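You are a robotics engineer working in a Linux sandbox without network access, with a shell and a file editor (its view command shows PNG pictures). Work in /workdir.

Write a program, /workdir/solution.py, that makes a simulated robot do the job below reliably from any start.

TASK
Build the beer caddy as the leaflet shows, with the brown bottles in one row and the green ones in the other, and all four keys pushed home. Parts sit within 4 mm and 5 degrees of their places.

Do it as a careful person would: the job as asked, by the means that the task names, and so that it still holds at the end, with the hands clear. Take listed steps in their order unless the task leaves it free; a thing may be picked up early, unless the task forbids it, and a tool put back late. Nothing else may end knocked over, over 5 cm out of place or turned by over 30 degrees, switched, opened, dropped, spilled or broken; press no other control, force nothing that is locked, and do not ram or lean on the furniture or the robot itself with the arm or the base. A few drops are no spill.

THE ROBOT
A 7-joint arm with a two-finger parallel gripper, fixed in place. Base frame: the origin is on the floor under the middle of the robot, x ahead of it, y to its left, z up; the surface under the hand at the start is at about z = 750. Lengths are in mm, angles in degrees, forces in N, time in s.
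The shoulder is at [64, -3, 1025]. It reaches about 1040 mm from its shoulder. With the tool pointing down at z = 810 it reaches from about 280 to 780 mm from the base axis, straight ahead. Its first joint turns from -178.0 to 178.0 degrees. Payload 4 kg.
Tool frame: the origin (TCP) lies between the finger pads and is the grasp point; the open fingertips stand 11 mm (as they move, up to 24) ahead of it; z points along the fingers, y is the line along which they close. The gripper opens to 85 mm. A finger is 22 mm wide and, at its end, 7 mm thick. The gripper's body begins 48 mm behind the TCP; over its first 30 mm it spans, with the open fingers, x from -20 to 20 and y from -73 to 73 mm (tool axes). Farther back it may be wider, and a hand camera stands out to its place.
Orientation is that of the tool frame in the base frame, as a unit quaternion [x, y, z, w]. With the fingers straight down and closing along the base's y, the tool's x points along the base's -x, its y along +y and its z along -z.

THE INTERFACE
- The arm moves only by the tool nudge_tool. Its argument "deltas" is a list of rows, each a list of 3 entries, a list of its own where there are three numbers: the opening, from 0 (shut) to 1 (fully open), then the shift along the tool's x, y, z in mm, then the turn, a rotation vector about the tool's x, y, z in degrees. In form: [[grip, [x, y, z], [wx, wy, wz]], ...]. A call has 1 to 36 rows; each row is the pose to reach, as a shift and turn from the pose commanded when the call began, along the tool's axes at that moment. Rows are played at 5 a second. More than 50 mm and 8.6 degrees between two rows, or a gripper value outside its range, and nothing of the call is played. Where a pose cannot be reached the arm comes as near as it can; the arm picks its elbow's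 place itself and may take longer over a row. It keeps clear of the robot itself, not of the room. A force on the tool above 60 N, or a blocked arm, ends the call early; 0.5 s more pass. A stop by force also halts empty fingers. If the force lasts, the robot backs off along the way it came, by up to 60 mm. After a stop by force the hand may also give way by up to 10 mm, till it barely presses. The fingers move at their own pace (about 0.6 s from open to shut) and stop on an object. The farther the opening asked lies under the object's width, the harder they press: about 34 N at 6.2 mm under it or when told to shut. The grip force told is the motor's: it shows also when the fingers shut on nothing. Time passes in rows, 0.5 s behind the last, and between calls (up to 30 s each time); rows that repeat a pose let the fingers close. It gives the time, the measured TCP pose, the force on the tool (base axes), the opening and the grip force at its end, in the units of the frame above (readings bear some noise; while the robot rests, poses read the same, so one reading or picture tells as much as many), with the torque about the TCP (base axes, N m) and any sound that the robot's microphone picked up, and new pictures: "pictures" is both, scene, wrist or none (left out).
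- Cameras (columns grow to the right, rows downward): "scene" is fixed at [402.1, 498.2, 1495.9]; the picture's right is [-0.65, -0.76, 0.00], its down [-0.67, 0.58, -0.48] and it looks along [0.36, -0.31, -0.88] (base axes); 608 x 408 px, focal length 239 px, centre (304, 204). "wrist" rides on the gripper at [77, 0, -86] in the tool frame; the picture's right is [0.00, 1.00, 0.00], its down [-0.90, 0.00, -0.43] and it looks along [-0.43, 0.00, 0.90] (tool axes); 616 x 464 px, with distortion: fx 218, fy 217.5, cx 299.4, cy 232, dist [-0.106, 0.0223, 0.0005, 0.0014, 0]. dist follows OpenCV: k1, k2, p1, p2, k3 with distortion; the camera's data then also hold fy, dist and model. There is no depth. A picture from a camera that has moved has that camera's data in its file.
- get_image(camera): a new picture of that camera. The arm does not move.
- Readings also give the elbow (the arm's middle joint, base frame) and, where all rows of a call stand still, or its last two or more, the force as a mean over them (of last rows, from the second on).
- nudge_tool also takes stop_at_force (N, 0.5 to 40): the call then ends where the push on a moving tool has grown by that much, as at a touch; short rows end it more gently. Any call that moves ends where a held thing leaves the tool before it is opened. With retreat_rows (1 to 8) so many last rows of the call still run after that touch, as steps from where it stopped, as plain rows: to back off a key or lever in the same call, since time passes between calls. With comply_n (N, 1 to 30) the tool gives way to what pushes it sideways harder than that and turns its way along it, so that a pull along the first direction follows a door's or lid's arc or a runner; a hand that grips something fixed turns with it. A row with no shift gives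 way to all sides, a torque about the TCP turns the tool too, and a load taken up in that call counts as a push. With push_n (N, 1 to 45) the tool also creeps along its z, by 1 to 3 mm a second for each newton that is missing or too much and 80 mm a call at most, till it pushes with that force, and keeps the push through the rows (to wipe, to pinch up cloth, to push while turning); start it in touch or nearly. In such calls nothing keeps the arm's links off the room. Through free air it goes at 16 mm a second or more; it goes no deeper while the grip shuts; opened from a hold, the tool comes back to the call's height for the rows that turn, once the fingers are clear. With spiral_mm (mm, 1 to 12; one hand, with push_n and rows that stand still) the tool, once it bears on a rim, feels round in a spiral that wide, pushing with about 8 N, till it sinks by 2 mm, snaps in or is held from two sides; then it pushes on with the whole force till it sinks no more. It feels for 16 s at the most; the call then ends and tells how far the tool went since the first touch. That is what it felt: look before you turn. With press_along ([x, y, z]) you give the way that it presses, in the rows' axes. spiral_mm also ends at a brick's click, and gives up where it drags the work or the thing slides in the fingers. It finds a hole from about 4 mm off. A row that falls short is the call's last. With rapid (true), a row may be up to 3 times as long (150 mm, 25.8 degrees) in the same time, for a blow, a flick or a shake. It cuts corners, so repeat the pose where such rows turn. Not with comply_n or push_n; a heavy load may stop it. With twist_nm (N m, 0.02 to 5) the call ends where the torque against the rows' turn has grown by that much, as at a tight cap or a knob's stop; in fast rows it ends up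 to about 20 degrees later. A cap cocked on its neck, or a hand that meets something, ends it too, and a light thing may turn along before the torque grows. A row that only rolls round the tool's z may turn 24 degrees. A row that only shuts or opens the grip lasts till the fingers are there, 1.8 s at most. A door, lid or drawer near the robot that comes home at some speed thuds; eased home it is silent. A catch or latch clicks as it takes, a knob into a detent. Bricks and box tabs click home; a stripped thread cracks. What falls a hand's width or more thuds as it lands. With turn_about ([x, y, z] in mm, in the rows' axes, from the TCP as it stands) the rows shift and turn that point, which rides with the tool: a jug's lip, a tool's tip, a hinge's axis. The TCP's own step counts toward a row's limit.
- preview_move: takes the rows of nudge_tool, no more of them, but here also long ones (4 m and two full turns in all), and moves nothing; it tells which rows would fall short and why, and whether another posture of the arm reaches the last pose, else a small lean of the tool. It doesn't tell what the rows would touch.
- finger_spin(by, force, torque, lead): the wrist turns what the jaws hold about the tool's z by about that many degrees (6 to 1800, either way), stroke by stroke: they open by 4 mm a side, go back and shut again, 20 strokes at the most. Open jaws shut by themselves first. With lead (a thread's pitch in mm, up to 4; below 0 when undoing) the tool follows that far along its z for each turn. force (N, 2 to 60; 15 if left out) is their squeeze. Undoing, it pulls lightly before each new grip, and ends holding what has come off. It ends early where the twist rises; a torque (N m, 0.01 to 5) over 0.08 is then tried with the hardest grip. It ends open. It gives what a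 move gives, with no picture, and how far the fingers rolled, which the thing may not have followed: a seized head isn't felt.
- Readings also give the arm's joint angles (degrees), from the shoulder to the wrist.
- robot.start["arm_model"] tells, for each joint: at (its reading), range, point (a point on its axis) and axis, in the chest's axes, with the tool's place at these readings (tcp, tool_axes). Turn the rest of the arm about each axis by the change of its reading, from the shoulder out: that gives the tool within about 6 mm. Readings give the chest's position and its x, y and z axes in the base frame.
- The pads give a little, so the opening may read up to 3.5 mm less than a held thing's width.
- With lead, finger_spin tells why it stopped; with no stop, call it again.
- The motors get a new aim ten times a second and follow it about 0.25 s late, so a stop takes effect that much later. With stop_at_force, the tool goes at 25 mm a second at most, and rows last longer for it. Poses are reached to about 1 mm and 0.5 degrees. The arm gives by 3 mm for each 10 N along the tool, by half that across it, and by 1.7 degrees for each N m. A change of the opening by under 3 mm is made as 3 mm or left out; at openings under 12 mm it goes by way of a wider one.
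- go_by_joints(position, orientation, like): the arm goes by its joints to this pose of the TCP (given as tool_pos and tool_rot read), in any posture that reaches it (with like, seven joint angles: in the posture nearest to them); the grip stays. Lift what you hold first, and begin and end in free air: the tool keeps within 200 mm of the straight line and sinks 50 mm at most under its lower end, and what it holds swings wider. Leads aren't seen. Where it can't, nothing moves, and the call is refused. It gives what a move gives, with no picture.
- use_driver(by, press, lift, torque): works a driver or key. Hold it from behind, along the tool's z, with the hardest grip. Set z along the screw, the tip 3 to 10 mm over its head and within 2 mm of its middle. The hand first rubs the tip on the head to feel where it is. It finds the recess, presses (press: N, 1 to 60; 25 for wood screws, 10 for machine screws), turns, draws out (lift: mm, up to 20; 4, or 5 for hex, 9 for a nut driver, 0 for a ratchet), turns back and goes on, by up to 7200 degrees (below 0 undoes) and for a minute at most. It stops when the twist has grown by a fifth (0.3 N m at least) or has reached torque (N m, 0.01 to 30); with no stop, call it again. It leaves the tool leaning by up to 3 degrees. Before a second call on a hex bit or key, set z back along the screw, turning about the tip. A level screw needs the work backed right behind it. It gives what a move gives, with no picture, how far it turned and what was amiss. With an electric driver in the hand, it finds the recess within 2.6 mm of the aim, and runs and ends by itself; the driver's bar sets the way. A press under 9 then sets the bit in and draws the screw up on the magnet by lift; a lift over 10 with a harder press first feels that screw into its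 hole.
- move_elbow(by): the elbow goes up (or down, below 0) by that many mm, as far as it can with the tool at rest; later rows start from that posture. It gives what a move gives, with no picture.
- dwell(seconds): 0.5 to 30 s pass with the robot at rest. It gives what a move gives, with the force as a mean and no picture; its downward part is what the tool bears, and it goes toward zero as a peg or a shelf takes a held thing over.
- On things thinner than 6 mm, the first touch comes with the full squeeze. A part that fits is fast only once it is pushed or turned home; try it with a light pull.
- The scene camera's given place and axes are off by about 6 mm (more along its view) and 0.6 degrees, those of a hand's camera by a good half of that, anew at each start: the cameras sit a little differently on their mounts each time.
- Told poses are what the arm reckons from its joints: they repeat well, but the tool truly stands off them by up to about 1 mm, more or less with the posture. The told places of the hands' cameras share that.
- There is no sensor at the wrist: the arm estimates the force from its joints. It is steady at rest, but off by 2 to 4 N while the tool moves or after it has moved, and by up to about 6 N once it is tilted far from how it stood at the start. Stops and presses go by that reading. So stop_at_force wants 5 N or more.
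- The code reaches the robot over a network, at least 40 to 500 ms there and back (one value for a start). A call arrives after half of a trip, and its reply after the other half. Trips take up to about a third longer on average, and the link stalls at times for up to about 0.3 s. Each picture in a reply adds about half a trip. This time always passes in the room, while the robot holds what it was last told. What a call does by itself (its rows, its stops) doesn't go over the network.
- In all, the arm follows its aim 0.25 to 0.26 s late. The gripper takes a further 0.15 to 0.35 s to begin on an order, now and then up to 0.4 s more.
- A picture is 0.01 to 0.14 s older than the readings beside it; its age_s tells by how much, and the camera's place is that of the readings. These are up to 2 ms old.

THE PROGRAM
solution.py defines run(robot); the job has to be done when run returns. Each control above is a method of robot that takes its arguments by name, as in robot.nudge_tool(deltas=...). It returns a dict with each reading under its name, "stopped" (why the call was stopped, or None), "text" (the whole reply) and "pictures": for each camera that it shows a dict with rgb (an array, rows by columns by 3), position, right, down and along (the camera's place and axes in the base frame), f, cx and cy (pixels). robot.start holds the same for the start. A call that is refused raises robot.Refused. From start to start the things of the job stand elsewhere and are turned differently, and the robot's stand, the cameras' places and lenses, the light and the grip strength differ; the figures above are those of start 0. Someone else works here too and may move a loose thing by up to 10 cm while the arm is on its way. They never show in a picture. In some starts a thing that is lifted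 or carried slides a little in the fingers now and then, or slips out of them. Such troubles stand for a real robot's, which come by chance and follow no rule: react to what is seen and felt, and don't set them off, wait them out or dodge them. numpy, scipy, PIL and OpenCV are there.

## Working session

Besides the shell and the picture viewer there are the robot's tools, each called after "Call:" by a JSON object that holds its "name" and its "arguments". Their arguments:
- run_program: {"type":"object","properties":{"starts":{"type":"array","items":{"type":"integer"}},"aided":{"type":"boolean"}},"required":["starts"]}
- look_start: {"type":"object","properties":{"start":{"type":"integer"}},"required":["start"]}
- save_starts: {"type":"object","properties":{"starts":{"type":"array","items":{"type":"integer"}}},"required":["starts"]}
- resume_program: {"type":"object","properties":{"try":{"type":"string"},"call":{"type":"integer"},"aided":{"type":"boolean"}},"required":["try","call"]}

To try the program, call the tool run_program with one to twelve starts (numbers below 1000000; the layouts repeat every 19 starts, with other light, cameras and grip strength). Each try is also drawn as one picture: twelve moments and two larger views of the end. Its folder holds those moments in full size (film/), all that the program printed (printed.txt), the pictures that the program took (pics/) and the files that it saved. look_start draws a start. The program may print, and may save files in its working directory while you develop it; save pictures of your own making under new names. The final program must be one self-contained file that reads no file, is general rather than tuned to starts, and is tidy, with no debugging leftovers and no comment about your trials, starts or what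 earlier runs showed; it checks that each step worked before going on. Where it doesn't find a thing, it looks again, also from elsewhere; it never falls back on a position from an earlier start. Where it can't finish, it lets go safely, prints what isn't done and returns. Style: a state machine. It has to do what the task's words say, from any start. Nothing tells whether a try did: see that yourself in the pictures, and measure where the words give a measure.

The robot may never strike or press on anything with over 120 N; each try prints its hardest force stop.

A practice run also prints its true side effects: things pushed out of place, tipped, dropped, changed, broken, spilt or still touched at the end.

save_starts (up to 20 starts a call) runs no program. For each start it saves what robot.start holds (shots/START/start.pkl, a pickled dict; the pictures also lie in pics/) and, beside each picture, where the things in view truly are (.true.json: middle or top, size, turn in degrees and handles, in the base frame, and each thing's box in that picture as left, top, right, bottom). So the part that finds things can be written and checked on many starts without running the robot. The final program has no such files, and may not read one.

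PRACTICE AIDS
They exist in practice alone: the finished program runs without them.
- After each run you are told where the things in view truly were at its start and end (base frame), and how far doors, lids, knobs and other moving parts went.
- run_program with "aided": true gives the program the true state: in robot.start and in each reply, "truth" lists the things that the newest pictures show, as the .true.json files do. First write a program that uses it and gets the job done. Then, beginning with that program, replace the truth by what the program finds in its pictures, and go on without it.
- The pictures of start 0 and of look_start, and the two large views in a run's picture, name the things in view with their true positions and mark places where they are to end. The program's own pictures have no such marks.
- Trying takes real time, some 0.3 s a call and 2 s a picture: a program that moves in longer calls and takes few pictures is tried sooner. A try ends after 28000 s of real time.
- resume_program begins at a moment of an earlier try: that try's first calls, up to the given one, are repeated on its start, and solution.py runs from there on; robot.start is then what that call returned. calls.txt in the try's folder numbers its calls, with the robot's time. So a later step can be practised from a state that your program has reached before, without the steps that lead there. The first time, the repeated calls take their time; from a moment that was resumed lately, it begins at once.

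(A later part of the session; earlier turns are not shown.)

View /workdir/v/a.png

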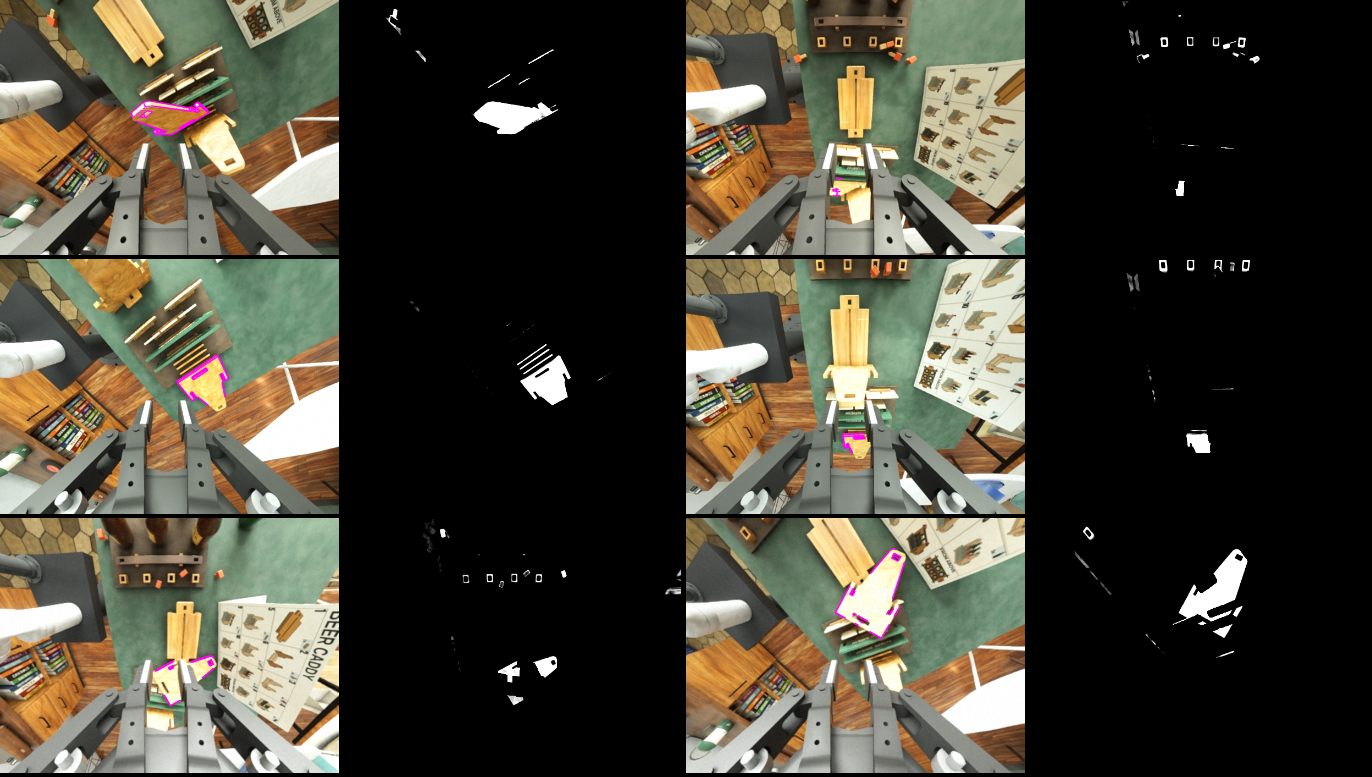

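```bash
cd /workdir; ls; wc -l src/*.py; cp -r src src_031
```

```text
cal.pkl
collect.py
colours.pkl
d.sh
dbg.py
dev.py
drop.py
e1.py
e10.py
e2.py
e3.py
e4.py
e5.py
e6.py
e7.py
e8.py
e9.py
ed.py
fl.py
geo.py
gt0.pkl
gt1.pkl
hl.py
holds.py
hs.pkl
hs.py
keycols.pkl
lib0.py
mk.sh
mkd.sh
mkhs.py
mont.py
mount0.npy
o1.txt
o2.txt
pics
rs.sh
runs
shots
show.py
sl1.py
sl2.py
slides.pkl
solution.py
sq.py
sq2.py
src
src_025
src_026
src_027
src_028
st.py
start0
sv
t.sh
t1.py
t10.py
t11.py
t12.py
t13.py
t14.py
t15.py
t16.py
t17.py
t18.py
t19.py
t2.py
t20.py
t21.py
t22.py
t23.py
t24.py
t25.py
t26.py
t27.py
t28.py
t29.py
t3.py
t30.py
t31.py
t32.py
t33.py
t34.py
t35.py
t36.py
t37.py
t38.py
t39.py
t4.py
t40.py
t41.pkl
t41.py
t42.py
t43.py
t44.py
t45.py
t46.py
t47.py
t48.py
t49.py
t5.py
t50.py
t51.py
t51_0.pkl
t51_1.pkl
t52.py
t53.py
t54.py
t55.py
t56.py
t57.py
t58.py
t59.py
t6.py
t60.py
t61.py
t62.py
t63.py
t64.py
t65.py
t66.py
t67.py
t7.py
t8.py
t9.py
up.py
v
worlds.pkl
xp.py
   230 src/a_geom.py
    97 src/b_parts.py
   276 src/c_view.py
   221 src/d_kinds.py
   599 src/e_find.py
   155 src/f_arm.py
   490 src/g_plan.py
   536 src/h_job.py
  2604 total
```

```bash
cd /workdir; cat src/h_job.py
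```

```text
# ---------------------------------------------------------------- the job

SURVEY = [hand_pose(point, heading) for point, heading in (
    ((430, -280, 1130), -125), ((450, 0, 1130), -90), ((430, 330, 1130), -50), ((430, 470, 1110), -75),
    ((540, 330, 1080), 205), ((600, 60, 1080), 180), ((470, 180, 1130), 105), ((470, -150, 1130), 75))]
LOOKOUT = 1130.0
HEADROOM = Shape([box((230, 1100), (-750, 750), (TABLE, TABLE + 280))])
CLOSE_BY = (200, 250, 310, 380)
PATIENCE = 12
END_PLAY = 4.0
GUIDING_OPENING = 8.0


class Trouble(Exception):
    """Something did not go as planned."""


class Job:
    """The state machine. Each state is a method that returns the next state, or None at the end."""

    def __init__(self, robot):
        self.arm, self.world, self.jobs = Arm(robot), World(), leaflet_jobs()
        self.done = 0
        self.transfer = self.last = self.steps = self.held = self.sighting = None
        self.way_out, self.shunned, self.troubles, self.moves = [], [], 0, 0

    def run(self, state):
        while state:
            try:
                state = state()
            except (Trouble, self.arm.robot.Refused, ArithmeticError, ValueError, IndexError, cv2.error) as trouble:
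                print("Trouble:", trouble)
                self.troubles += 1
                state = self.recover if self.troubles < PATIENCE + 3 else None
        if self.done < len(self.jobs):
            print("Not done:", ", ".join(job[0].title for job in self.jobs[self.done:]))

    # ------------------------------------------------------------ moving and looking

    def stages(self, goal, space=None):
        """A free way to a pose: rows, each lot with its options."""
        arm, load, carried = self.arm, None, []
        if self.held is not None:
            carried = [self.transfer.thing]
            load = carry(self.held, carried[0].shape.surface)
        self.way_out = []
        found = route(arm.aim, arm.roll, goal, space or Space(self.world.bodies(carried)), int(round(arm.width)), load)
        if found is None:
            raise Trouble("there is no free way")
        return [(rows, options) for rows, options in zip(found, ({}, {"stop_at_force": 20})) if rows]

    def drive(self, rows, options):
        for lot in np.array_split(rows, len(rows) // 20 + 1):
            if not self.arm.play([*lot, lot[-1]], free=True, **options):
                raise Trouble("the arm was stopped on its way")
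            self.arm.lift_elbow()

    def travel(self, goal, space=None):
        for stage in self.stages(goal, space):
            self.drive(*stage)

    def guarded(self, *goals, step=8.0, force=12.0):
        if not self.arm.move(*goals, step=step, stop_at_force=force, free=True):
            raise Trouble("the hand touched something")

    def look_at(self, thing, count, distances, earlier=()):
        views = list(earlier)
        for _ in range(count):
            goal = viewpoint(self.world, self.arm, thing, views, distances)
            if goal is not None:
                self.travel(goal)
                views.append(self.arm.view())
        return views

    def way(self):
        """The tool's poses that take the held part along its step."""
        transfer, world = self.transfer, self.world
        return [T @ transfer.put @ inv(self.held) for T in transfer.step.placed(world.floor.pose, world.sway)]

    def heading(self):
        """The direction of the step's last leg."""
        gate, end = self.way()[-2:]
        return (end - gate)[:3, 3] / norm((end - gate)[:3, 3])

    def short_of(self, goal, along):
        return (goal[:3, 3] - self.arm.pose[:3, 3]) @ along

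    def touch(self, goal, along, force=7.0):
        """Goes to a pose and a little beyond, till something bears the tool. Returns how far beyond that was."""
        push = self.arm.give(force * along)
        for count in (1, 2, 3):
            aim = shift(*count * push) @ goal
            if not self.arm.move(aim, step=3, stop_at_force=force + 9) or self.short_of(aim, along) > 0.45 * push @ along:
                break
        return -self.short_of(goal, along)

    def confirm(self, thing, found, pose):
        """Takes a part's pose from a close look. If that doesn't show it, the robot takes stock anew, once a spot."""
        if found:
            thing.pose = pose
        elif not self.world.doubted(thing.middle):
            self.world.doubts.append(thing.middle)
            self.shunned = [entry for entry in self.shunned if entry[0] is not thing]
            raise Trouble("the " + thing.kind.name + " is not where it was")

    def holding(self):
        return self.held is not None and self.arm.width > 2

    def follow_slide(self, view):
        """Allows for a slide of the part in the fingers, and tells whether there was one."""
        change, slid, share = self.sighting.follow(view)
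        if share < 0.2 and self.transfer.step.seat is not None:
            raise Trouble("the " + self.transfer.thing.kind.name + " has moved in the fingers")
        self.held = change @ self.held
        return slid

    def check_hold(self):
        """A part that has slid so far that the hand can't take it to its seat has to be put back."""
        world, transfer = self.world, self.transfer
        grasp = copy.copy(transfer.grasp)
        grasp.hold = inv(self.held)
        if transfer.step.seat is not None and norm(unscrew(self.held @ transfer.grasp.hold)) > 3:
            way = chain(transfer.step.placed(world.floor.pose, world.sway)[-3:], 16)
            if best_hold(transfer.thing.kind, way, grasp, Space(world.bodies([transfer.thing])), [transfer.put], 0.1)[1] is None:
                transfer.attempts = max(transfer.attempts, 1)
                raise Trouble("the " + transfer.thing.kind.name + " has slid too far in the fingers")

    def measure_hold(self, view, leeway=1.0, pushes=()):
        """Measures just where the part sits in the fingers, and where the caddy is."""
        world = self.world
        fit = fit_hold(view, world, self.transfer.thing, self.held, leeway, pushes)
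        if self.transfer.step.seat is not None:
            if fit.support < 0.35:
                raise Trouble("the caddy is not where it was")
            world.set_caddy(fit.caddy, fit.sway)
        return fit.held

    # ------------------------------------------------------------ states: finding things

    def rise(self):
        """Brings the arm into its usual posture, high over the table."""
        arm = self.arm
        if self.world.floor is None or arm.twisted():
            arm.move(raised(arm.aim, max(0.0, LOOKOUT - arm.aim[2, 3])), stop_at_force=15, free=True)
        if arm.twisted():
            arm.untwist(LOOKOUT)
        return self.survey

    def survey(self):
        """Looks over the whole table; after repeated troubles, from other places each time."""
        world, views, chance = self.world, [], np.random.default_rng(self.troubles)
        for goal in sorted((SURVEY, SURVEY[::-1]), key=lambda poses: abs(posture(poses[0])[1] - self.arm.roll))[0]:
            other = shift(*chance.uniform(-70, 70, 2)) @ goal @ turn(z=chance.uniform(-40, 40))
            goal = other if self.troubles > 1 and reach_room([other]) > 8 else goal
            self.travel(goal, Space([(HEADROOM, np.eye(4))]) if world.floor is None else None)
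            views.append(self.arm.view())
        if world.floor is None:
            balance(views)
            floor = spot_floor(Chart(views))
            floor = None if floor is None else calibrate(views, floor, (9, 6, 4, 3, 2, 2))
            if floor is None:
                raise Trouble("the caddy's floor is not to be seen")
            chart = Chart(views)
            world.rack, world.tray = find_rack(chart), find_tray(chart)
            if world.rack is None or world.tray is None:
                raise Trouble("the rack or the tray is not to be seen")
            world.leaflet, world.table = find_leaflet(chart), find_table(chart)
            world.floor = Thing(floor_kind, floor)
            world.floor.seat = np.eye(4)
            world.things = [world.floor, Thing(handle_kind, world.tray @ HANDLE_REST)]
            world.things += [Thing(kind, world.rack @ T) for kind, T in RACK_SLOTS]
        chart = Chart(views)
        if not locate_caddy(chart, world):
            raise Trouble("the caddy is not to be seen")
        strays = [] if world.site is None else check_panels(views, world, self.transfer and self.transfer.thing)
        take_stock(chart, world)
        for handle in world.built(handle_kind):
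            world.set_caddy(world.floor.pose, world.sway + fit_seat(views, world, handle, np.eye(3)[0]).values[0])
        last = self.last
        if last and last.thing.kind is long_kind and last.retakes < 4 and abs(fit_seat(views, world, last.thing, -UP).values[3]) > 5:
            self.transfer, self.last, self.done = last, None, self.done - 1
            return self.verify
        return functools.partial(self.calibrate, views) if world.site is None else functools.partial(self.examine, strays, views)

    def examine(self, strays, overview=()):
        """Panels that have strayed get a closer look from several sides."""
        for thing in strays:
            fit = find_panel([*overview, *self.look_at(thing, 3, (280, 330, 400))], self.world, thing)
            thing.pose = fit.pose
            self.confirm(thing, fit.score > 0.9, fit.pose)
        return self.plan

    def calibrate(self, views):
        world = self.world
        views = self.look_at(world.floor, 4, (230, 280, 330)) + views
        floor = calibrate(views, world.floor.pose, (3, 2, 2), world.bodies([world.floor]))
        if floor is None:
            raise Trouble("the caddy's floor is not where it was")
        world.set_caddy(floor)
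        world.site = choose_site(world, self.jobs)
        if world.site is None:
            raise Trouble("there is no room to build in")
        return self.plan

    # ------------------------------------------------------------ states: moving one part

    def plan(self):
        world, floor = self.world, self.world.floor
        self.moves += 1
        if self.done == len(self.jobs) or self.moves > 2 * PATIENCE:
            return self.finish
        slides, in_the_way = floor_slides(world) if world.astray() else ([], [])
        in_the_way += within(WORK_ZONE, world.site, world.small()) if self.done < 4 else []
        if in_the_way:
            things = in_the_way[:1]
            self.steps = [step for spot in free_spots(world, things[0]) for step in rest_steps(things[0], spot)
                          if things[0].kind is key_kind or tilt_of(step.way[-1]) < 45]
        elif slides:
            things, self.steps = [floor], slides
        else:
            self.steps = self.jobs[self.done]
            things = world.loose(self.steps[0].kind)
            if self.steps[0].kind is handle_kind and not things:
                things = world.built(handle_kind)
                self.steps = [step for step in self.steps if step.way[0][0, 3] * things[0].seat[0, 3] > 0]
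        self.transfer = plan_transfer(world, things, self.steps, self.shunned)
        if self.transfer is None:
            self.shunned = []
            raise Trouble("no way to take a " + self.steps[0].kind.name)
        return self.inspect

    def inspect(self):
        """Keys and lying bottles get a closer look from two sides."""
        world, thing = self.world, self.transfer.thing
        if thing.kind is key_kind or thing.kind in BOTTLES and tilt_of(thing.pose) > 45:
            views, before = self.look_at(thing, 2, CLOSE_BY), thing.pose
            if thing.kind is key_kind:
                score, pose = fit_key(views, world, carry(before, KEY_HEAD))
                if score < 0.7:
                    score, pose = fit_key(self.look_at(thing, 2, CLOSE_BY, views), world, carry(before, KEY_HEAD))
                self.confirm(thing, score > 0.3, pose)
            else:
                fit = refit(views, world, thing)
                self.confirm(thing, fit.found, fit.pose)
            thing.pose = min((thing.pose @ spin for spin in thing.kind.symmetries), key=lambda T: norm(unscrew(inv(before) @ T)[3:]))
            if norm(carry(thing.pose, thing.shape.corners) - carry(before, thing.shape.corners)).max() > 1.5:
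                self.transfer = plan_transfer(world, [thing], self.steps, self.shunned)
                if self.transfer is None:
                    return self.plan
        return self.pick

    def pick(self):
        arm, transfer = self.arm, self.transfer
        thing, grasp = transfer.thing, transfer.grasp
        self.shunned.append((thing, grasp))
        self.travel(thing.pose @ transfer.take @ grasp.hold @ shift(z=-STANDOFF))
        if not transfer.retakes:
            fit = refit([arm.view()], self.world, thing)
            self.confirm(thing, fit.found, fit.pose)
            transfer.home = thing.pose @ transfer.take
        goal = thing.pose @ transfer.take @ grasp.hold
        self.way_out = [goal, goal @ shift(z=-STANDOFF)]
        arm.move(self.way_out[-1], opening=grasp.opening, free=True)
        self.guarded(goal @ shift(z=-12), goal, force=10)
        arm.grip(0)
        if arm.width < 2 or abs(arm.width + 1 - grasp.width) > (7 if grasp.rough else 3.5):
            self.world.doubts.append(thing.middle)
            raise Trouble("the fingers missed the " + thing.kind.name)
        self.shunned.pop()
        if thing.kind is handle_kind:
            thing.seat, self.world.sway = None, 0.0
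        error = unscrew(inv(arm.pose) @ goal)
        self.held = screw(error * (1, 0, 1, 0, 1, 0)) @ inv(grasp.hold)
        self.sighting = Sighting(arm.view(), thing.kind, self.held, grasp.width, self.world.bodies([thing]))
        self.held = self.sighting.play @ self.held
        if transfer.exit is None:
            self.way_out = self.way()[::-1]
            return self.seat
        self.way_out = [arm.aim] + [move @ arm.aim for move in transfer.exit]
        self.guarded(*self.way_out[1:], force=25)
        return self.approach if transfer.step.joined else self.carry if grasp.carried is grasp else self.hang

    def hang(self):
        """Finds how far an end has swung that was lifted by its taper."""
        view, transfer, hinge = self.arm.view(), self.transfer, self.sighting.pivot
        swung = np.array([view.tool @ hinge @ turn(y=angle) @ inv(hinge) @ self.held for angle in range(-120, 121, 2)])
        fit = fit_panel([view], self.world, transfer.thing, [T for T in swung if tilt_of(T) < 55])
        self.held = inv(view.tool) @ fit.pose
        self.sighting = Sighting(view, end_kind, self.held, transfer.grasp.width, self.world.bodies([transfer.thing]))
        return self.carry

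    def carry(self):
        """Looks after each stage of the way whether the part has slid, and if so plans the rest anew."""
        if self.transfer.attempts:
            self.follow_slide(self.arm.view())
        stages = self.stages(self.way()[0])
        for _ in range(5):
            self.drive(*stages.pop(0))
            if not (stages and self.transfer.thing.kind is key_kind) and self.follow_slide(self.arm.view()):
                stages = self.stages(self.way()[0])
            if not stages:
                break
        return self.approach

    def approach(self):
        self.way_out = self.way()[::-1]
        self.guarded(*self.way()[:-2], force=15)
        return self.align

    def align(self):
        for _ in range(4):
            view = self.arm.view()
            self.follow_slide(view)
            self.held = self.measure_hold(view)
            goal = self.way()[-3]
            if norm(unscrew(inv(self.arm.pose) @ goal) * (1, 1, 1, 2, 2, 2)) < 3:
                break
            self.guarded(goal, step=4)
        self.check_hold()
        return self.insert

    def insert(self):
        arm, step = self.arm, self.transfer.step
        self.way_out = self.way()[::-1]
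        if step.kind is end_kind and step.seat is not None:
            gate = self.way()[-2]
            self.guarded(raised(gate, 11), step=4)
            self.held = inv(gate) @ raised(gate @ self.held, self.touch(gate, -UP))
        arm.move(self.way()[-2], step=4, stop_at_force=14, free=step.kind is not end_kind)
        for entry in step.entries:
            self.enter(self.heading(), entry)
        return self.seat

    def seat(self):
        """Takes the part the rest of its way. One that binds there is let go, as it would lift the caddy if pulled."""
        world, step = self.world, self.transfer.step
        end, along = self.way()[-1], self.heading()
        if step.seat is None:
            if self.set_down(along, ()) > 16:
                raise Trouble("something is in the way")
        elif step.kind is end_kind:
            self.push_end(along)
        elif step.kind is handle_kind:
            self.guarded(shift(*END_PLAY * along) @ end, end, step=4, force=9)
        elif step.kind is short_kind:
            self.arm.move(end, step=3, stop_at_force=12, free=True)
        else:
            self.set_down(along, (18, 30) if step.kind is key_kind or self.transfer.retakes else ())
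            if step.kind is key_kind and world.built(handle_kind) and self.done == len(self.jobs) - 2:
                self.centre_handle()
        return self.release

    def enter(self, along, entry):
        """Takes the part past a rim. While it catches, the robot looks again and feels round in wider circles.
        The handle is pushed lightly and far, as the ends lean and the whole caddy slides."""
        arm, step = self.arm, self.transfer.step
        force, depth = (7, 12) if step.kind is handle_kind and step.seat is not None else (14, 6)
        u = np.cross(along, (0.6, 0.8, 0.0) if abs(along[2]) > 0.5 else UP)
        u, v = u / norm(u), np.cross(along, u / norm(u))
        depths = np.arange(entry + 2.0, max(entry - depth - 0.1, 0.9), -1.0)
        for radius in (0.0, 1.2, 2.2, 3.2):
            end = self.way()[-1]
            if not arm.move(shift(*-(entry + 3) * along) @ end, step=5, stop_at_force=force):
                raise Trouble("the part is stuck")
            rows = [shift(*-depth * along + radius * (i < 9) * (np.cos(1.4 * i) * u + np.sin(1.4 * i) * v)) @ end
                    for i, depth in enumerate(depths)]
            inside = shift(*-depths[-1] * along) @ end
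            if arm.play(rows + [inside], stop_at_force=force) and self.short_of(inside, along) < 1.8:
                return
            if not self.holding():
                break
            arm.move(shift(*-(entry + 5) * along) @ end, step=4, free=True)
            self.held = self.measure_hold(arm.view(), 0.5, (4, -4, 8, -8))
        raise Trouble("the part does not go in")

    def set_down(self, along, pushes):
        """Lowers the part till it is borne, then pushes with each of some forces while it is short of its place.
        Returns how far short it has stopped."""
        arm, end = self.arm, self.way()[-1]
        if arm.move(shift(*-5 * along) @ end, step=4, stop_at_force=12):
            self.touch(end, along)
        for force in pushes:
            if self.short_of(end, along) > 2:
                self.touch(end, along, force)
        short = self.short_of(end, along)
        self.held = inv(end) @ shift(*short * along) @ end @ self.held
        arm.move(self.way()[-1])
        return short

    def push_end(self, along):
        """Slides an end home in short pushes, and looks each time how far the floor has given way. Where it binds,
        the fingers let it settle on the table."""
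        arm, floor = self.arm, self.world.floor
        start, gap = floor.middle, self.short_of(self.way()[-1], along)
        for _ in range(12):
            arm.move(shift(*min(2.5, 8 - gap) * along) @ self.way()[-1], step=4, stop_at_force=16)
            self.measure_hold(arm.view(), 0.5, (4, -4, 8, -8))
            before, gap = gap, self.short_of(self.way()[-1], along)
            if gap < 0.6 or norm(floor.middle - start) > 15:
                break
            if gap > before - min(4, before / 2):
                arm.grip(self.transfer.grasp.width + 6)
                arm.grip(0)

    def centre_handle(self):
        """Pushes the handle by its first key, till that bears on the end and the other hole is free."""
        world = self.world
        if abs(world.sway) > 0.8:
            inward = -np.sign(self.transfer.step.seat[0, 3]) * world.floor.pose[:3, 0]
            world.set_caddy(world.floor.pose, 0.0)
            self.arm.move(shift(*END_PLAY * inward) @ self.way()[-1], step=2, stop_at_force=8)
            self.arm.move(self.way()[-1], step=2)

    def release(self):
        """The long divider is wobbly in its groove, so the fingers guide it as they leave."""
        arm, transfer = self.arm, self.transfer
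        thing, step = transfer.thing, transfer.step
        if not self.holding():
            raise Trouble("the " + thing.kind.name + " has slipped out")
        arm.grip(max(transfer.grasp.opening, 16))
        if step.kind is long_kind and step.seat is not None:
            arm.grip(GUIDING_OPENING)
        if step.seat is None:
            aside = (arm.pose @ self.held - step.way[-1] @ transfer.put)[:2, 3]
            thing.pose, thing.strayed = shift(*aside) @ step.rest @ transfer.put, thing in self.world.panels()
        else:
            thing.seat = step.seat
            self.world.set_caddy(self.world.floor.pose)
        self.held, self.way_out = None, []
        arm.move(arm.aim @ shift(z=-STANDOFF), step=8, stop_at_force=15, free=True)
        if step.seat is not None:
            return self.verify
        return self.survey if transfer.attempts else functools.partial(self.examine, [thing] * thing.strayed)

    def verify(self):
        """Looks whether the part is in its seat, in doubt from more sides. One that is short of it is pushed on,
        and else put in again."""
        world, transfer = self.world, self.transfer
        thing, step = transfer.thing, transfer.step
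        views = [self.arm.view()]
        fit = fit_seat(views, world, thing, step.along)
        if fit.error > 0.55 or fit.share < 0.55 or fit.count < 20:
            views = self.look_at(thing, 2, (260, 330, 400), views)
            fit = fit_seat(views, world, thing, step.along)
        if fit.share < 0.25:
            thing.seat = None
            raise Trouble("the " + thing.kind.name + " is not in its place")
        world.set_caddy(fit.caddy, world.sway + fit.values[0] if thing.kind is handle_kind else fit.sway)
        if thing.kind is long_kind and abs(fit.values[3]) > 5 and transfer.retakes < 4:
            thing.pose = fit.pose
            transfer.retakes += 1
            return self.straighten
        if fit.error > 0.9 and transfer.retakes < 3:
            gate, end = step.placed(world.floor.pose, world.sway)[-2:]
            in_line = norm(np.cross(fit.values[:3], step.along)) < 3 and norm(fit.values[3:6]) < 8
            thing.seat, thing.pose, transfer.take = None, fit.pose, transfer.put
            transfer.exit = None if in_line and transfer.retakes != 1 else [shift(*(gate - end)[:3, 3])]
            transfer.retakes += 1
            return self.pick
        if thing.kind is handle_kind:
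            self.jobs[-2:] = sorted(self.jobs[-2:], key=lambda job: -job[0].seat[0, 3] * world.sway)
        self.done += 1
        self.troubles, self.moves, self.shunned, self.last = 0, 0, [], transfer
        return self.plan

    def straighten(self):
        """Stands up the long divider, which has tipped over in its groove. The hand leans away from the side."""
        arm, transfer, caddy = self.arm, self.transfer, self.world.floor.pose
        side = np.sign(carry(inv(caddy), transfer.thing.middle)[1])
        upright = caddy @ transfer.step.seat @ transfer.put @ transfer.grasp.hold
        beside = caddy @ shift(0, 20 * side, 68) @ turn(x=10 * side) @ shift(z=-62) @ inv(caddy) @ upright
        self.travel(beside @ shift(z=-30))
        self.way_out = [upright, beside, beside @ shift(z=-30)]
        arm.grip(34)
        self.guarded(beside, upright, step=5)
        arm.grip(0)
        self.held = inv(transfer.grasp.hold)
        return self.release

    # ------------------------------------------------------------ states: troubles, and the end

    def recover(self):
        """Backs out. A part that is still held is tried once more, then put back; else the robot takes stock anew."""
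        arm, transfer = self.arm, self.transfer
        way_out, self.way_out = chain(self.way_out or [arm.aim, raised(arm.aim, 15)], 5), []
        dropped_in = False
        if not self.holding():
            if self.held is not None and transfer.step.seat is not None:
                dropped_in = norm((arm.pose - self.way()[-1])[:2, 3]) < 15
                way_out = chain([arm.aim, arm.aim @ shift(z=-STANDOFF)], 5) if dropped_in else way_out
            if self.held is not None and transfer.thing in self.world.panels():
                transfer.thing.pose, transfer.thing.strayed = self.world.lowered(transfer.thing.shape, arm.pose @ self.held), True
            self.held = None
            if arm.opening == 0:
                arm.grip(max(transfer.grasp.opening, 16))
        nearest = np.argmin([norm((T - arm.pose)[:3, 3]) for T in way_out])
        arm.move(*way_out[nearest:], step=6, stop_at_force=30, free=True)
        if dropped_in:
            transfer.thing.seat = transfer.step.seat
            self.world.set_caddy(self.world.floor.pose)
            return self.verify
        if not self.holding():
            self.held = None
            return self.rise if self.troubles < PATIENCE else self.finish
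        if transfer.step.joined:
            transfer.thing.seat = transfer.origin
            return self.let_go
        transfer.attempts += 1
        if transfer.attempts > 4 or self.troubles > PATIENCE:
            return self.let_go
        if transfer.attempts == 2:
            self.shunned += [(transfer.thing, transfer.grasp)] * (self.troubles > 3)
            transfer.step, transfer.put = return_step(transfer.thing.kind, transfer.home), np.eye(4)
        return self.carry

    def let_go(self):
        """Lowers a part that can't be put anywhere till something bears it, and opens."""
        arm = self.arm
        if not self.transfer.step.joined:
            arm.move(raised(arm.aim, TABLE - arm.aim[2, 3]), step=5, stop_at_force=8)
        arm.grip(max(self.transfer.grasp.opening, 16))
        self.transfer.thing.pose, self.held = arm.pose @ self.held, None
        arm.move(arm.aim @ shift(z=-STANDOFF), step=8, stop_at_force=15, free=True)
        return self.rise if self.troubles < PATIENCE else self.finish

    def finish(self):
        self.troubles = PATIENCE + 2
        self.travel(SURVEY[1])
        return None


def run(robot):
    job = Job(robot)
    job.run(job.rise)
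```

```bash
cd /workdir; cat src/a_geom.py src/b_parts.py
```

```text
import copy
import functools
import itertools

import cv2
import numpy as np
from scipy import ndimage
from scipy.sparse import csgraph
from scipy.spatial import ConvexHull
from scipy.spatial.transform import Rotation

TABLE = 750.0
BOARD = 8.0
UP = np.array([0.0, 0.0, 1.0])


# ---------------------------------------------------------------- poses (4 x 4, mm, degrees)

def shift(x=0.0, y=0.0, z=0.0):
    T = np.eye(4)
    T[:3, 3] = x, y, z
    return T


def turn(x=0.0, y=0.0, z=0.0):
    T = np.eye(4)
    T[:3, :3] = cv2.Rodrigues(np.radians([x, y, z]))[0]
    return T


def inv(T):
    out = np.eye(4)
    out[:3, :3] = T[:3, :3].T
    out[:3, 3] = -T[:3, :3].T @ T[:3, 3]
    return out


def carry(T, points):
    return np.asarray(points, float) @ T[:3, :3].T + T[:3, 3]


def screw(v):
    return shift(*v[:3]) @ turn(*v[3:])


def unscrew(T):
    return np.r_[T[:3, 3], Rotation.from_matrix(T[:3, :3]).as_rotvec(degrees=True)]


def flat(x, y, z, yaw):
    return shift(x, y, z) @ turn(z=yaw)


def yaw_of(T):
    return np.degrees(np.arctan2(T[1, 0], T[0, 0]))


def levelled(T):
    """The pose, standing on the table."""
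    return flat(T[0, 3], T[1, 3], TABLE, yaw_of(T))


def tilt_of(T):
    return np.degrees(np.arccos(np.clip(T[2, 2], -1, 1)))


def bearing(v):
    return np.degrees(np.arctan2(v[1], v[0]))


def wrap(angle, period=360.0):
    return (angle + period / 2) % period - period / 2


def norm(v):
    return np.linalg.norm(v, axis=-1)


def ramp(x, zero, one):
    return np.clip((x - zero) / (one - zero), 0, 1)


def raised(T, dz):
    return shift(z=dz) @ T


def hand_pose(point, heading, pitch=0.0):
    """Fingers down, the camera behind them as seen along the heading; pitch swings them forward."""
    return shift(*point) @ turn(z=heading) @ turn(y=180.0 - pitch)


# ---------------------------------------------------------------- shapes

def box(xs, ys, zs):
    return np.array(list(itertools.product(xs, ys, zs)), float)


def plate(outline, thickness):
    """A convex outline in x and z, with its thickness along y."""
    return np.array([(x, y, z) for x, z in outline for y in (-thickness / 2, thickness / 2)], float)


def mirrored(solids, axis):
    flip = np.ones(3)
    flip[axis] = -1
    return list(solids) + [s * flip for s in solids]


def circle(radius, z, count=12):
    angles = np.linspace(0, 2 * np.pi, count, endpoint=False)
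    return np.c_[radius * np.cos(angles), radius * np.sin(angles), np.full(count, float(z))]


def hull_of(corners):
    """Face planes and edges of a convex solid."""
    equations = ConvexHull(corners).equations
    planes = equations[np.unique(np.round(equations, 4) + 0.0, axis=0, return_index=True)[1]]
    touching = np.abs(corners @ planes[:, :3].T + planes[:, 3]) < 1e-3
    edges = [(corners[i], corners[j]) for i, j in itertools.combinations(range(len(corners)), 2)
             if np.sum(touching[i] & touching[j]) >= 2 and norm(corners[i] - corners[j]) > 1e-3]
    return planes, edges


def skin(solid, spacing):
    """Points all over a convex solid's surface."""
    planes, edges = hull_of(solid)
    points = [np.linspace(a, b, int(norm(b - a) / spacing) + 2) for a, b in edges]
    for plane in planes:
        face = solid[np.abs(solid @ plane[:3] + plane[3]) < 1e-3]
        middle = face.mean(0)
        axes = np.linalg.svd(face - middle)[2][:2]
        steps = np.arange(-12, 13) * 2.0 * spacing
        grid = middle + box(steps, steps, [0])[:, :2] @ axes
        points.append(grid[(grid @ planes[:, :3].T + planes[:, 3]).max(1) < 1e-3])
    return np.unique(np.round(np.vstack(points), 1), axis=0)


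class Shape:
    """A union of convex solids."""

    def __init__(self, solids, spacing=3.0):
        self.solids, self.spacing = solids, spacing
        self.hulls = [hull_of(s) for s in solids]
        most = max(len(p) for p, _ in self.hulls)
        self.planes = np.array([p[np.arange(most) % len(p)] for p, _ in self.hulls])
        self.bounds = np.array([(s.min(0), s.max(0)) for s in solids])
        self.corners = np.vstack(solids)
        self.low, self.high = self.corners.min(0), self.corners.max(0)
        self.centre = (self.low + self.high) / 2
        self.radius = norm(self.high - self.low) / 2

    def surface(self):
        return np.vstack([skin(s, 3 * self.spacing) for s in self.solids])

    def creases(self):
        """Points along the edges that show, and the edges' directions there."""
        points, ways = [], []
        for a, b in (edge for _, edges in self.hulls for edge in edges):
            length = norm(b - a)
            if length < 3.5:
                continue
            count = int((length - 2.5) / self.spacing) + 1
            way = (b - a) / length
            on_edge = (a + b) / 2 + (np.arange(count) - (count - 1) / 2)[:, None] * self.spacing * way
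            u = np.cross(way, [0.3, 0.5, 0.81])
            u /= norm(u)
            ring = circle(0.2, 0, 24) @ np.array([u, np.cross(way, u), way])
            inside = self.heights((on_edge[:, None] + ring).reshape(-1, 3)).max(2).min(1) < 1e-6
            filled = inside.reshape(count, -1).mean(1)
            real = (np.abs(filled - 0.5) > 0.09) & (filled < 0.95)
            points.append(on_edge[real])
            ways.append(np.tile(way, (real.sum(), 1)))
        return np.vstack(points), np.vstack(ways)

    def edges(self, eye):
        return self.creases

    def heights(self, points):
        flat_planes = self.planes.reshape(-1, 4)
        return (points @ flat_planes[:, :3].T + flat_planes[:, 3]).reshape(len(points), *self.planes.shape[:2])

    def distance(self, points):
        """Distance from the shape, on the safe side; below 0 inside."""
        beyond = np.maximum(self.bounds[:, 0] - points[:, None], points[:, None] - self.bounds[:, 1])
        by_bounds, by_faces = norm(np.maximum(beyond, 0)), self.heights(points).max(2)
        return np.where(by_faces > 0, np.maximum(by_bounds, by_faces), by_faces).min(1)

    def hides(self, eye, points, grow=-0.05):
        """Whether the shape lies between the eye and each point."""
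        at_eye = self.heights(eye[None]) - grow
        slope = self.heights(points) - grow - at_eye
        slope[np.abs(slope) < 1e-9] = 1e-9
        crossing = -at_eye / slope
        enter = np.where(slope < 0, crossing, 0.0).max(2)
        leave = np.where(slope > 0, crossing, 1.0).min(2)
        return (np.maximum(enter, 0.0) < np.minimum(leave, 1.0)).any(1)


def apart(shape, A, B):
    """How far a shape's corners at one pose are from those at another."""
    return norm(carry(A, shape.corners)[:, None] - carry(B, shape.corners)).min(1).max()


class Round(Shape):
    """A stack of cut cones (r0, z0, r1, z1) round the z axis, with some rims (r, z) that show as edges."""

    def __init__(self, cones, rims):
        super().__init__([np.vstack([circle(r0, z0), circle(r1, z1)]) for r0, z0, r1, z1 in cones], 4.0)
        self.cones, self.rims = np.array(cones, float), np.vstack([circle(r, z, 36) for r, z in rims])

    def edges(self, eye):
        points, ways = [self.rims], [np.cross(UP, self.rims) / norm(self.rims[:, :2])[:, None]]
        for r0, z0, r1, z1 in self.cones:
            slope = (r1 - r0) / (z1 - z0)
            facing = (r0 + slope * (eye[2] - z0)) / max(norm(eye[:2]), 1e-6)
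            if abs(facing) < 0.98 and z1 - z0 > 8:
                heights = np.arange(z0 + 3, z1 - 2, self.spacing)[:, None]
                for angle in np.arctan2(eye[1], eye[0]) + np.arccos(facing) * np.array([1, -1]):
                    out = np.array([np.cos(angle), np.sin(angle), 0])
                    points.append((r0 + slope * (heights - z0)) * out + heights * UP)
                    ways.append(np.tile((UP + slope * out) / np.hypot(1, slope), (len(heights), 1)))
        return np.vstack(points), np.vstack(ways)

    def distance(self, points):
        r, z = norm(points[:, :2])[:, None], points[:, 2:]
        r0, z0, r1, z1 = self.cones.T
        slope = (r1 - r0) / (z1 - z0)
        return np.maximum((r - r0 - slope * (z - z0)) / np.hypot(1, slope), np.maximum(z0 - z, z - z1)).min(1)


# ---------------------------------------------------------------- the parts
# Each part stands on its origin, with x along its length and z up.

def frame(xs, ys, zs, hole_xs, hole_ys):
    """A flat box with an upright hole."""
    return [box((xs[0], hole_xs[0]), ys, zs), box((hole_xs[1], xs[1]), ys, zs),
            box(hole_xs, (ys[0], hole_ys[0]), zs), box(hole_xs, (hole_ys[1], ys[1]), zs)]


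def tapered(x0, x1, ys, zs, bevel):
    return np.vstack([box([x0], ys, zs), box([x1], (ys[0] + bevel, ys[1] - bevel), (zs[0] + bevel, zs[1] - bevel))])


FLOOR = Shape(
    mirrored([box((-96, 96), (3.5, 62), (14, 26)), box((-96, 96), (44, 60), (0, 14))], 1)
    + [box((-96, 96), (-3.5, 3.5), (14, 21))]
    + mirrored(frame((96, 133), (-30, 30), (14, 26), (108, 123), (-5.5, 5.5))
               + [tapered(133, 136, (-30, 30), (14, 26), 2)], 0))

END = Shape(
    [box((-30.5, 30.5), (-6, 6), (0, 13.5)), box((-30.5, 30.5), (-6, 6), (26.5, 75))]
    + mirrored([box((30.5, 86), (-6, 6), (0, 75)),
                plate([(72.5, 75), (86, 75), (86, 115), (74.5, 115), (72.5, 113)], 12),
                plate([(0, 75), (62.5, 75), (62.5, 113), (60.5, 115), (0, 115)], 12),
                plate([(11.5, 115), (56, 115), (27, 260), (19, 268), (11.5, 268)], 12)], 0)
    + [box((-11.5, 11.5), (-6, 6), (115, 237.6)), box((-11.5, 11.5), (-6, 6), (254.6, 268))])
SIDE = Shape([box((-122, 122), (-4.5, 4.5), (40, 80)), box((-95.5, 95.5), (-4.5, 4.5), (0, 40))]
             + mirrored([box((108.5, 122), (-4.5, 4.5), (0, 40))], 0))
LONG = Shape([np.vstack([box((-95, 95), (-3, 3), (3, 35)), box((-93, 93), (-1.5, 1.5), [0])]),
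              plate([(-28.5, 35), (28.5, 35), (28.5, 63), (26.5, 65), (-26.5, 65), (-28.5, 63)], 6)]
             + mirrored([plate([(35.5, 35), (95, 35), (95, 65), (37.5, 65), (35.5, 63)], 6)], 0))
SHORT = Shape([box((-62, 62), (-3, 3), (30, 60))]
              + mirrored([plate([(3.5, 30), (62, 30), (62, 2), (60, 0), (5.5, 0), (3.5, 2)], 6)], 0))
HANDLE = Shape([box((-108, 108), (-11, 11), (0, 16))]
               + mirrored([box((108, 123), (5.5, 11), (0, 16)), box((108, 123), (-11, -5.5), (0, 16)),
                           box((123, 133), (-11, 11), (0, 16)), tapered(133, 136, (-11, 11), (0, 16), 2)], 0))
KEY = Shape([np.vstack([box((-6.7, 6.7), (-5, 5), [22]), box((-7, 7), (-5, 5), [2.5]), box((-5, 5), (-3, 3), [0])]),
             box((-7, 7), (-11, 11), (22, 44))], 2.0)
BOTTLE = Round([(27.6, 0, 27.6, 105), (27.6, 105, 13, 150), (13, 150, 13, 186), (14, 186, 14, 191)],
               [(27.6, 0), (14, 191)])
BOTTLE_CLOSE_UP = Round(BOTTLE.cones, [(27.6, 0), (27.6, 105), (14, 186), (14, 191)])

RACK_PITCH = 44.0
RACK = Shape([box((-159.5, 159.5), (-195, 65), (-BOARD, 0))]
             + [box((x - reach, x + reach), (RACK_PITCH * row + side * (half + 0.5), RACK_PITCH * row + side * (half + 8)), (0, top))
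                for x, row, half, reach, top in ((-80, 1, 3, 45, 16), (80, 1, 3, 45, 16), (0, 0, 3, 65, 16), (0, -1, 4.5, 65, 16),
                                                 (0, -2, 4.5, 65, 16), (0, -3, 6, 65, 22), (0, -4, 6, 65, 22)) for side in (1, -1)])
SOCKETS = np.array([(x, -54.0, 0.0) for x in (-120, -40, 40, 120)])
SOCKET_TOP = 24.0
TRAY = Shape([box((-158, 158), (-80, 190), (-BOARD, 0))]
             + [box((x - 11.5, x + 11.5), (y - 14, y + 14), (0, SOCKET_TOP)) for x, y, _ in SOCKETS]
             + mirrored([box((65, 75), (-19, 19), (0, 12))] + mirrored([box((65, 75), (11.5, 19), (12, 26))], 1), 0))
LEAFLET_SLOPE = 0.65
LEAFLET = Shape([box((-213, 213), (-3, 200), (0, 6)),
                 np.vstack([box((-213, 213), (-3, 170), [0]), box((-213, 213), (158, 170), [252])])])
PEDESTAL = Shape([box((-150, 150), (-110, 110), (0, 1100))])


# ---------------------------------------------------------------- the hand (tool frame)

def fingertip(opening):
    """How far the fingertips stand ahead of the TCP."""
    return -32.8 + np.sqrt(57.5 ** 2 - (opening / 2 - 5.5) ** 2)


def link(a, b, radius, half_width):
    """A bar between two points in y and z."""
    ends = np.vstack([circle(radius, 0, 6)[:, :2] + end for end in (a, b)])
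    return np.array([(x, y, z) for x in (-half_width, half_width) for y, z in ends[ConvexHull(ends).vertices]])


PALM_EDGE = np.array([8.0, 0.0, -49.0])
WRIST = Shape([box((-20, 20), (-22, 22), (-78, -49)), np.vstack([box((-20, 20), (-38, 38), (-78, -64)), circle(38, -104, 8)]),
               np.vstack([circle(39, -104, 8), circle(39, -230, 8)]),
               np.vstack([circle(41, -230, 8), circle(60, -290, 8), circle(60, -365, 8)]),
               box((-53, -30), (-16, 16), (-118, -84)), box((35, 80), (-45, 45), (-170, -135)),
               box((35, 98), (-13, 13), (-135, -105)), box((65, 98), (-13, 13), (-105, -83))], 4.0)


@functools.lru_cache(maxsize=None)
def fingers(opening):
    half, tip = opening / 2, fingertip(opening)
    swing = np.radians(33.2) - np.arcsin((half - 5.5) / 57.5)
    knuckle = 30.6 + 31.7 * np.cos(swing), -83.5 + 31.7 * np.sin(swing)
    inner, outer = (half + 7.5, tip - 44.5), (half + 25.5, tip - 51)
    return Shape(mirrored([box((-11, 11), (half, half + 7.5), (tip - 38, tip)),
                           np.vstack([box((-8, 8), (half + 7, half + 12), [tip - 6]),
                                      box((-8, 8), (half + 7, half + 14), [tip - 38])]),
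                           link(inner, outer, 7, 13), link((13.2, -77.5), inner, 6, 18.5),
                           link(knuckle, outer, 7, 13.5), link((30.6, -83.5), knuckle, 7, 13.5)], 1), 2.0)


@functools.lru_cache(maxsize=None)
def hand_points(opening):
    return np.vstack([fingers(opening).surface, WRIST.surface])
```

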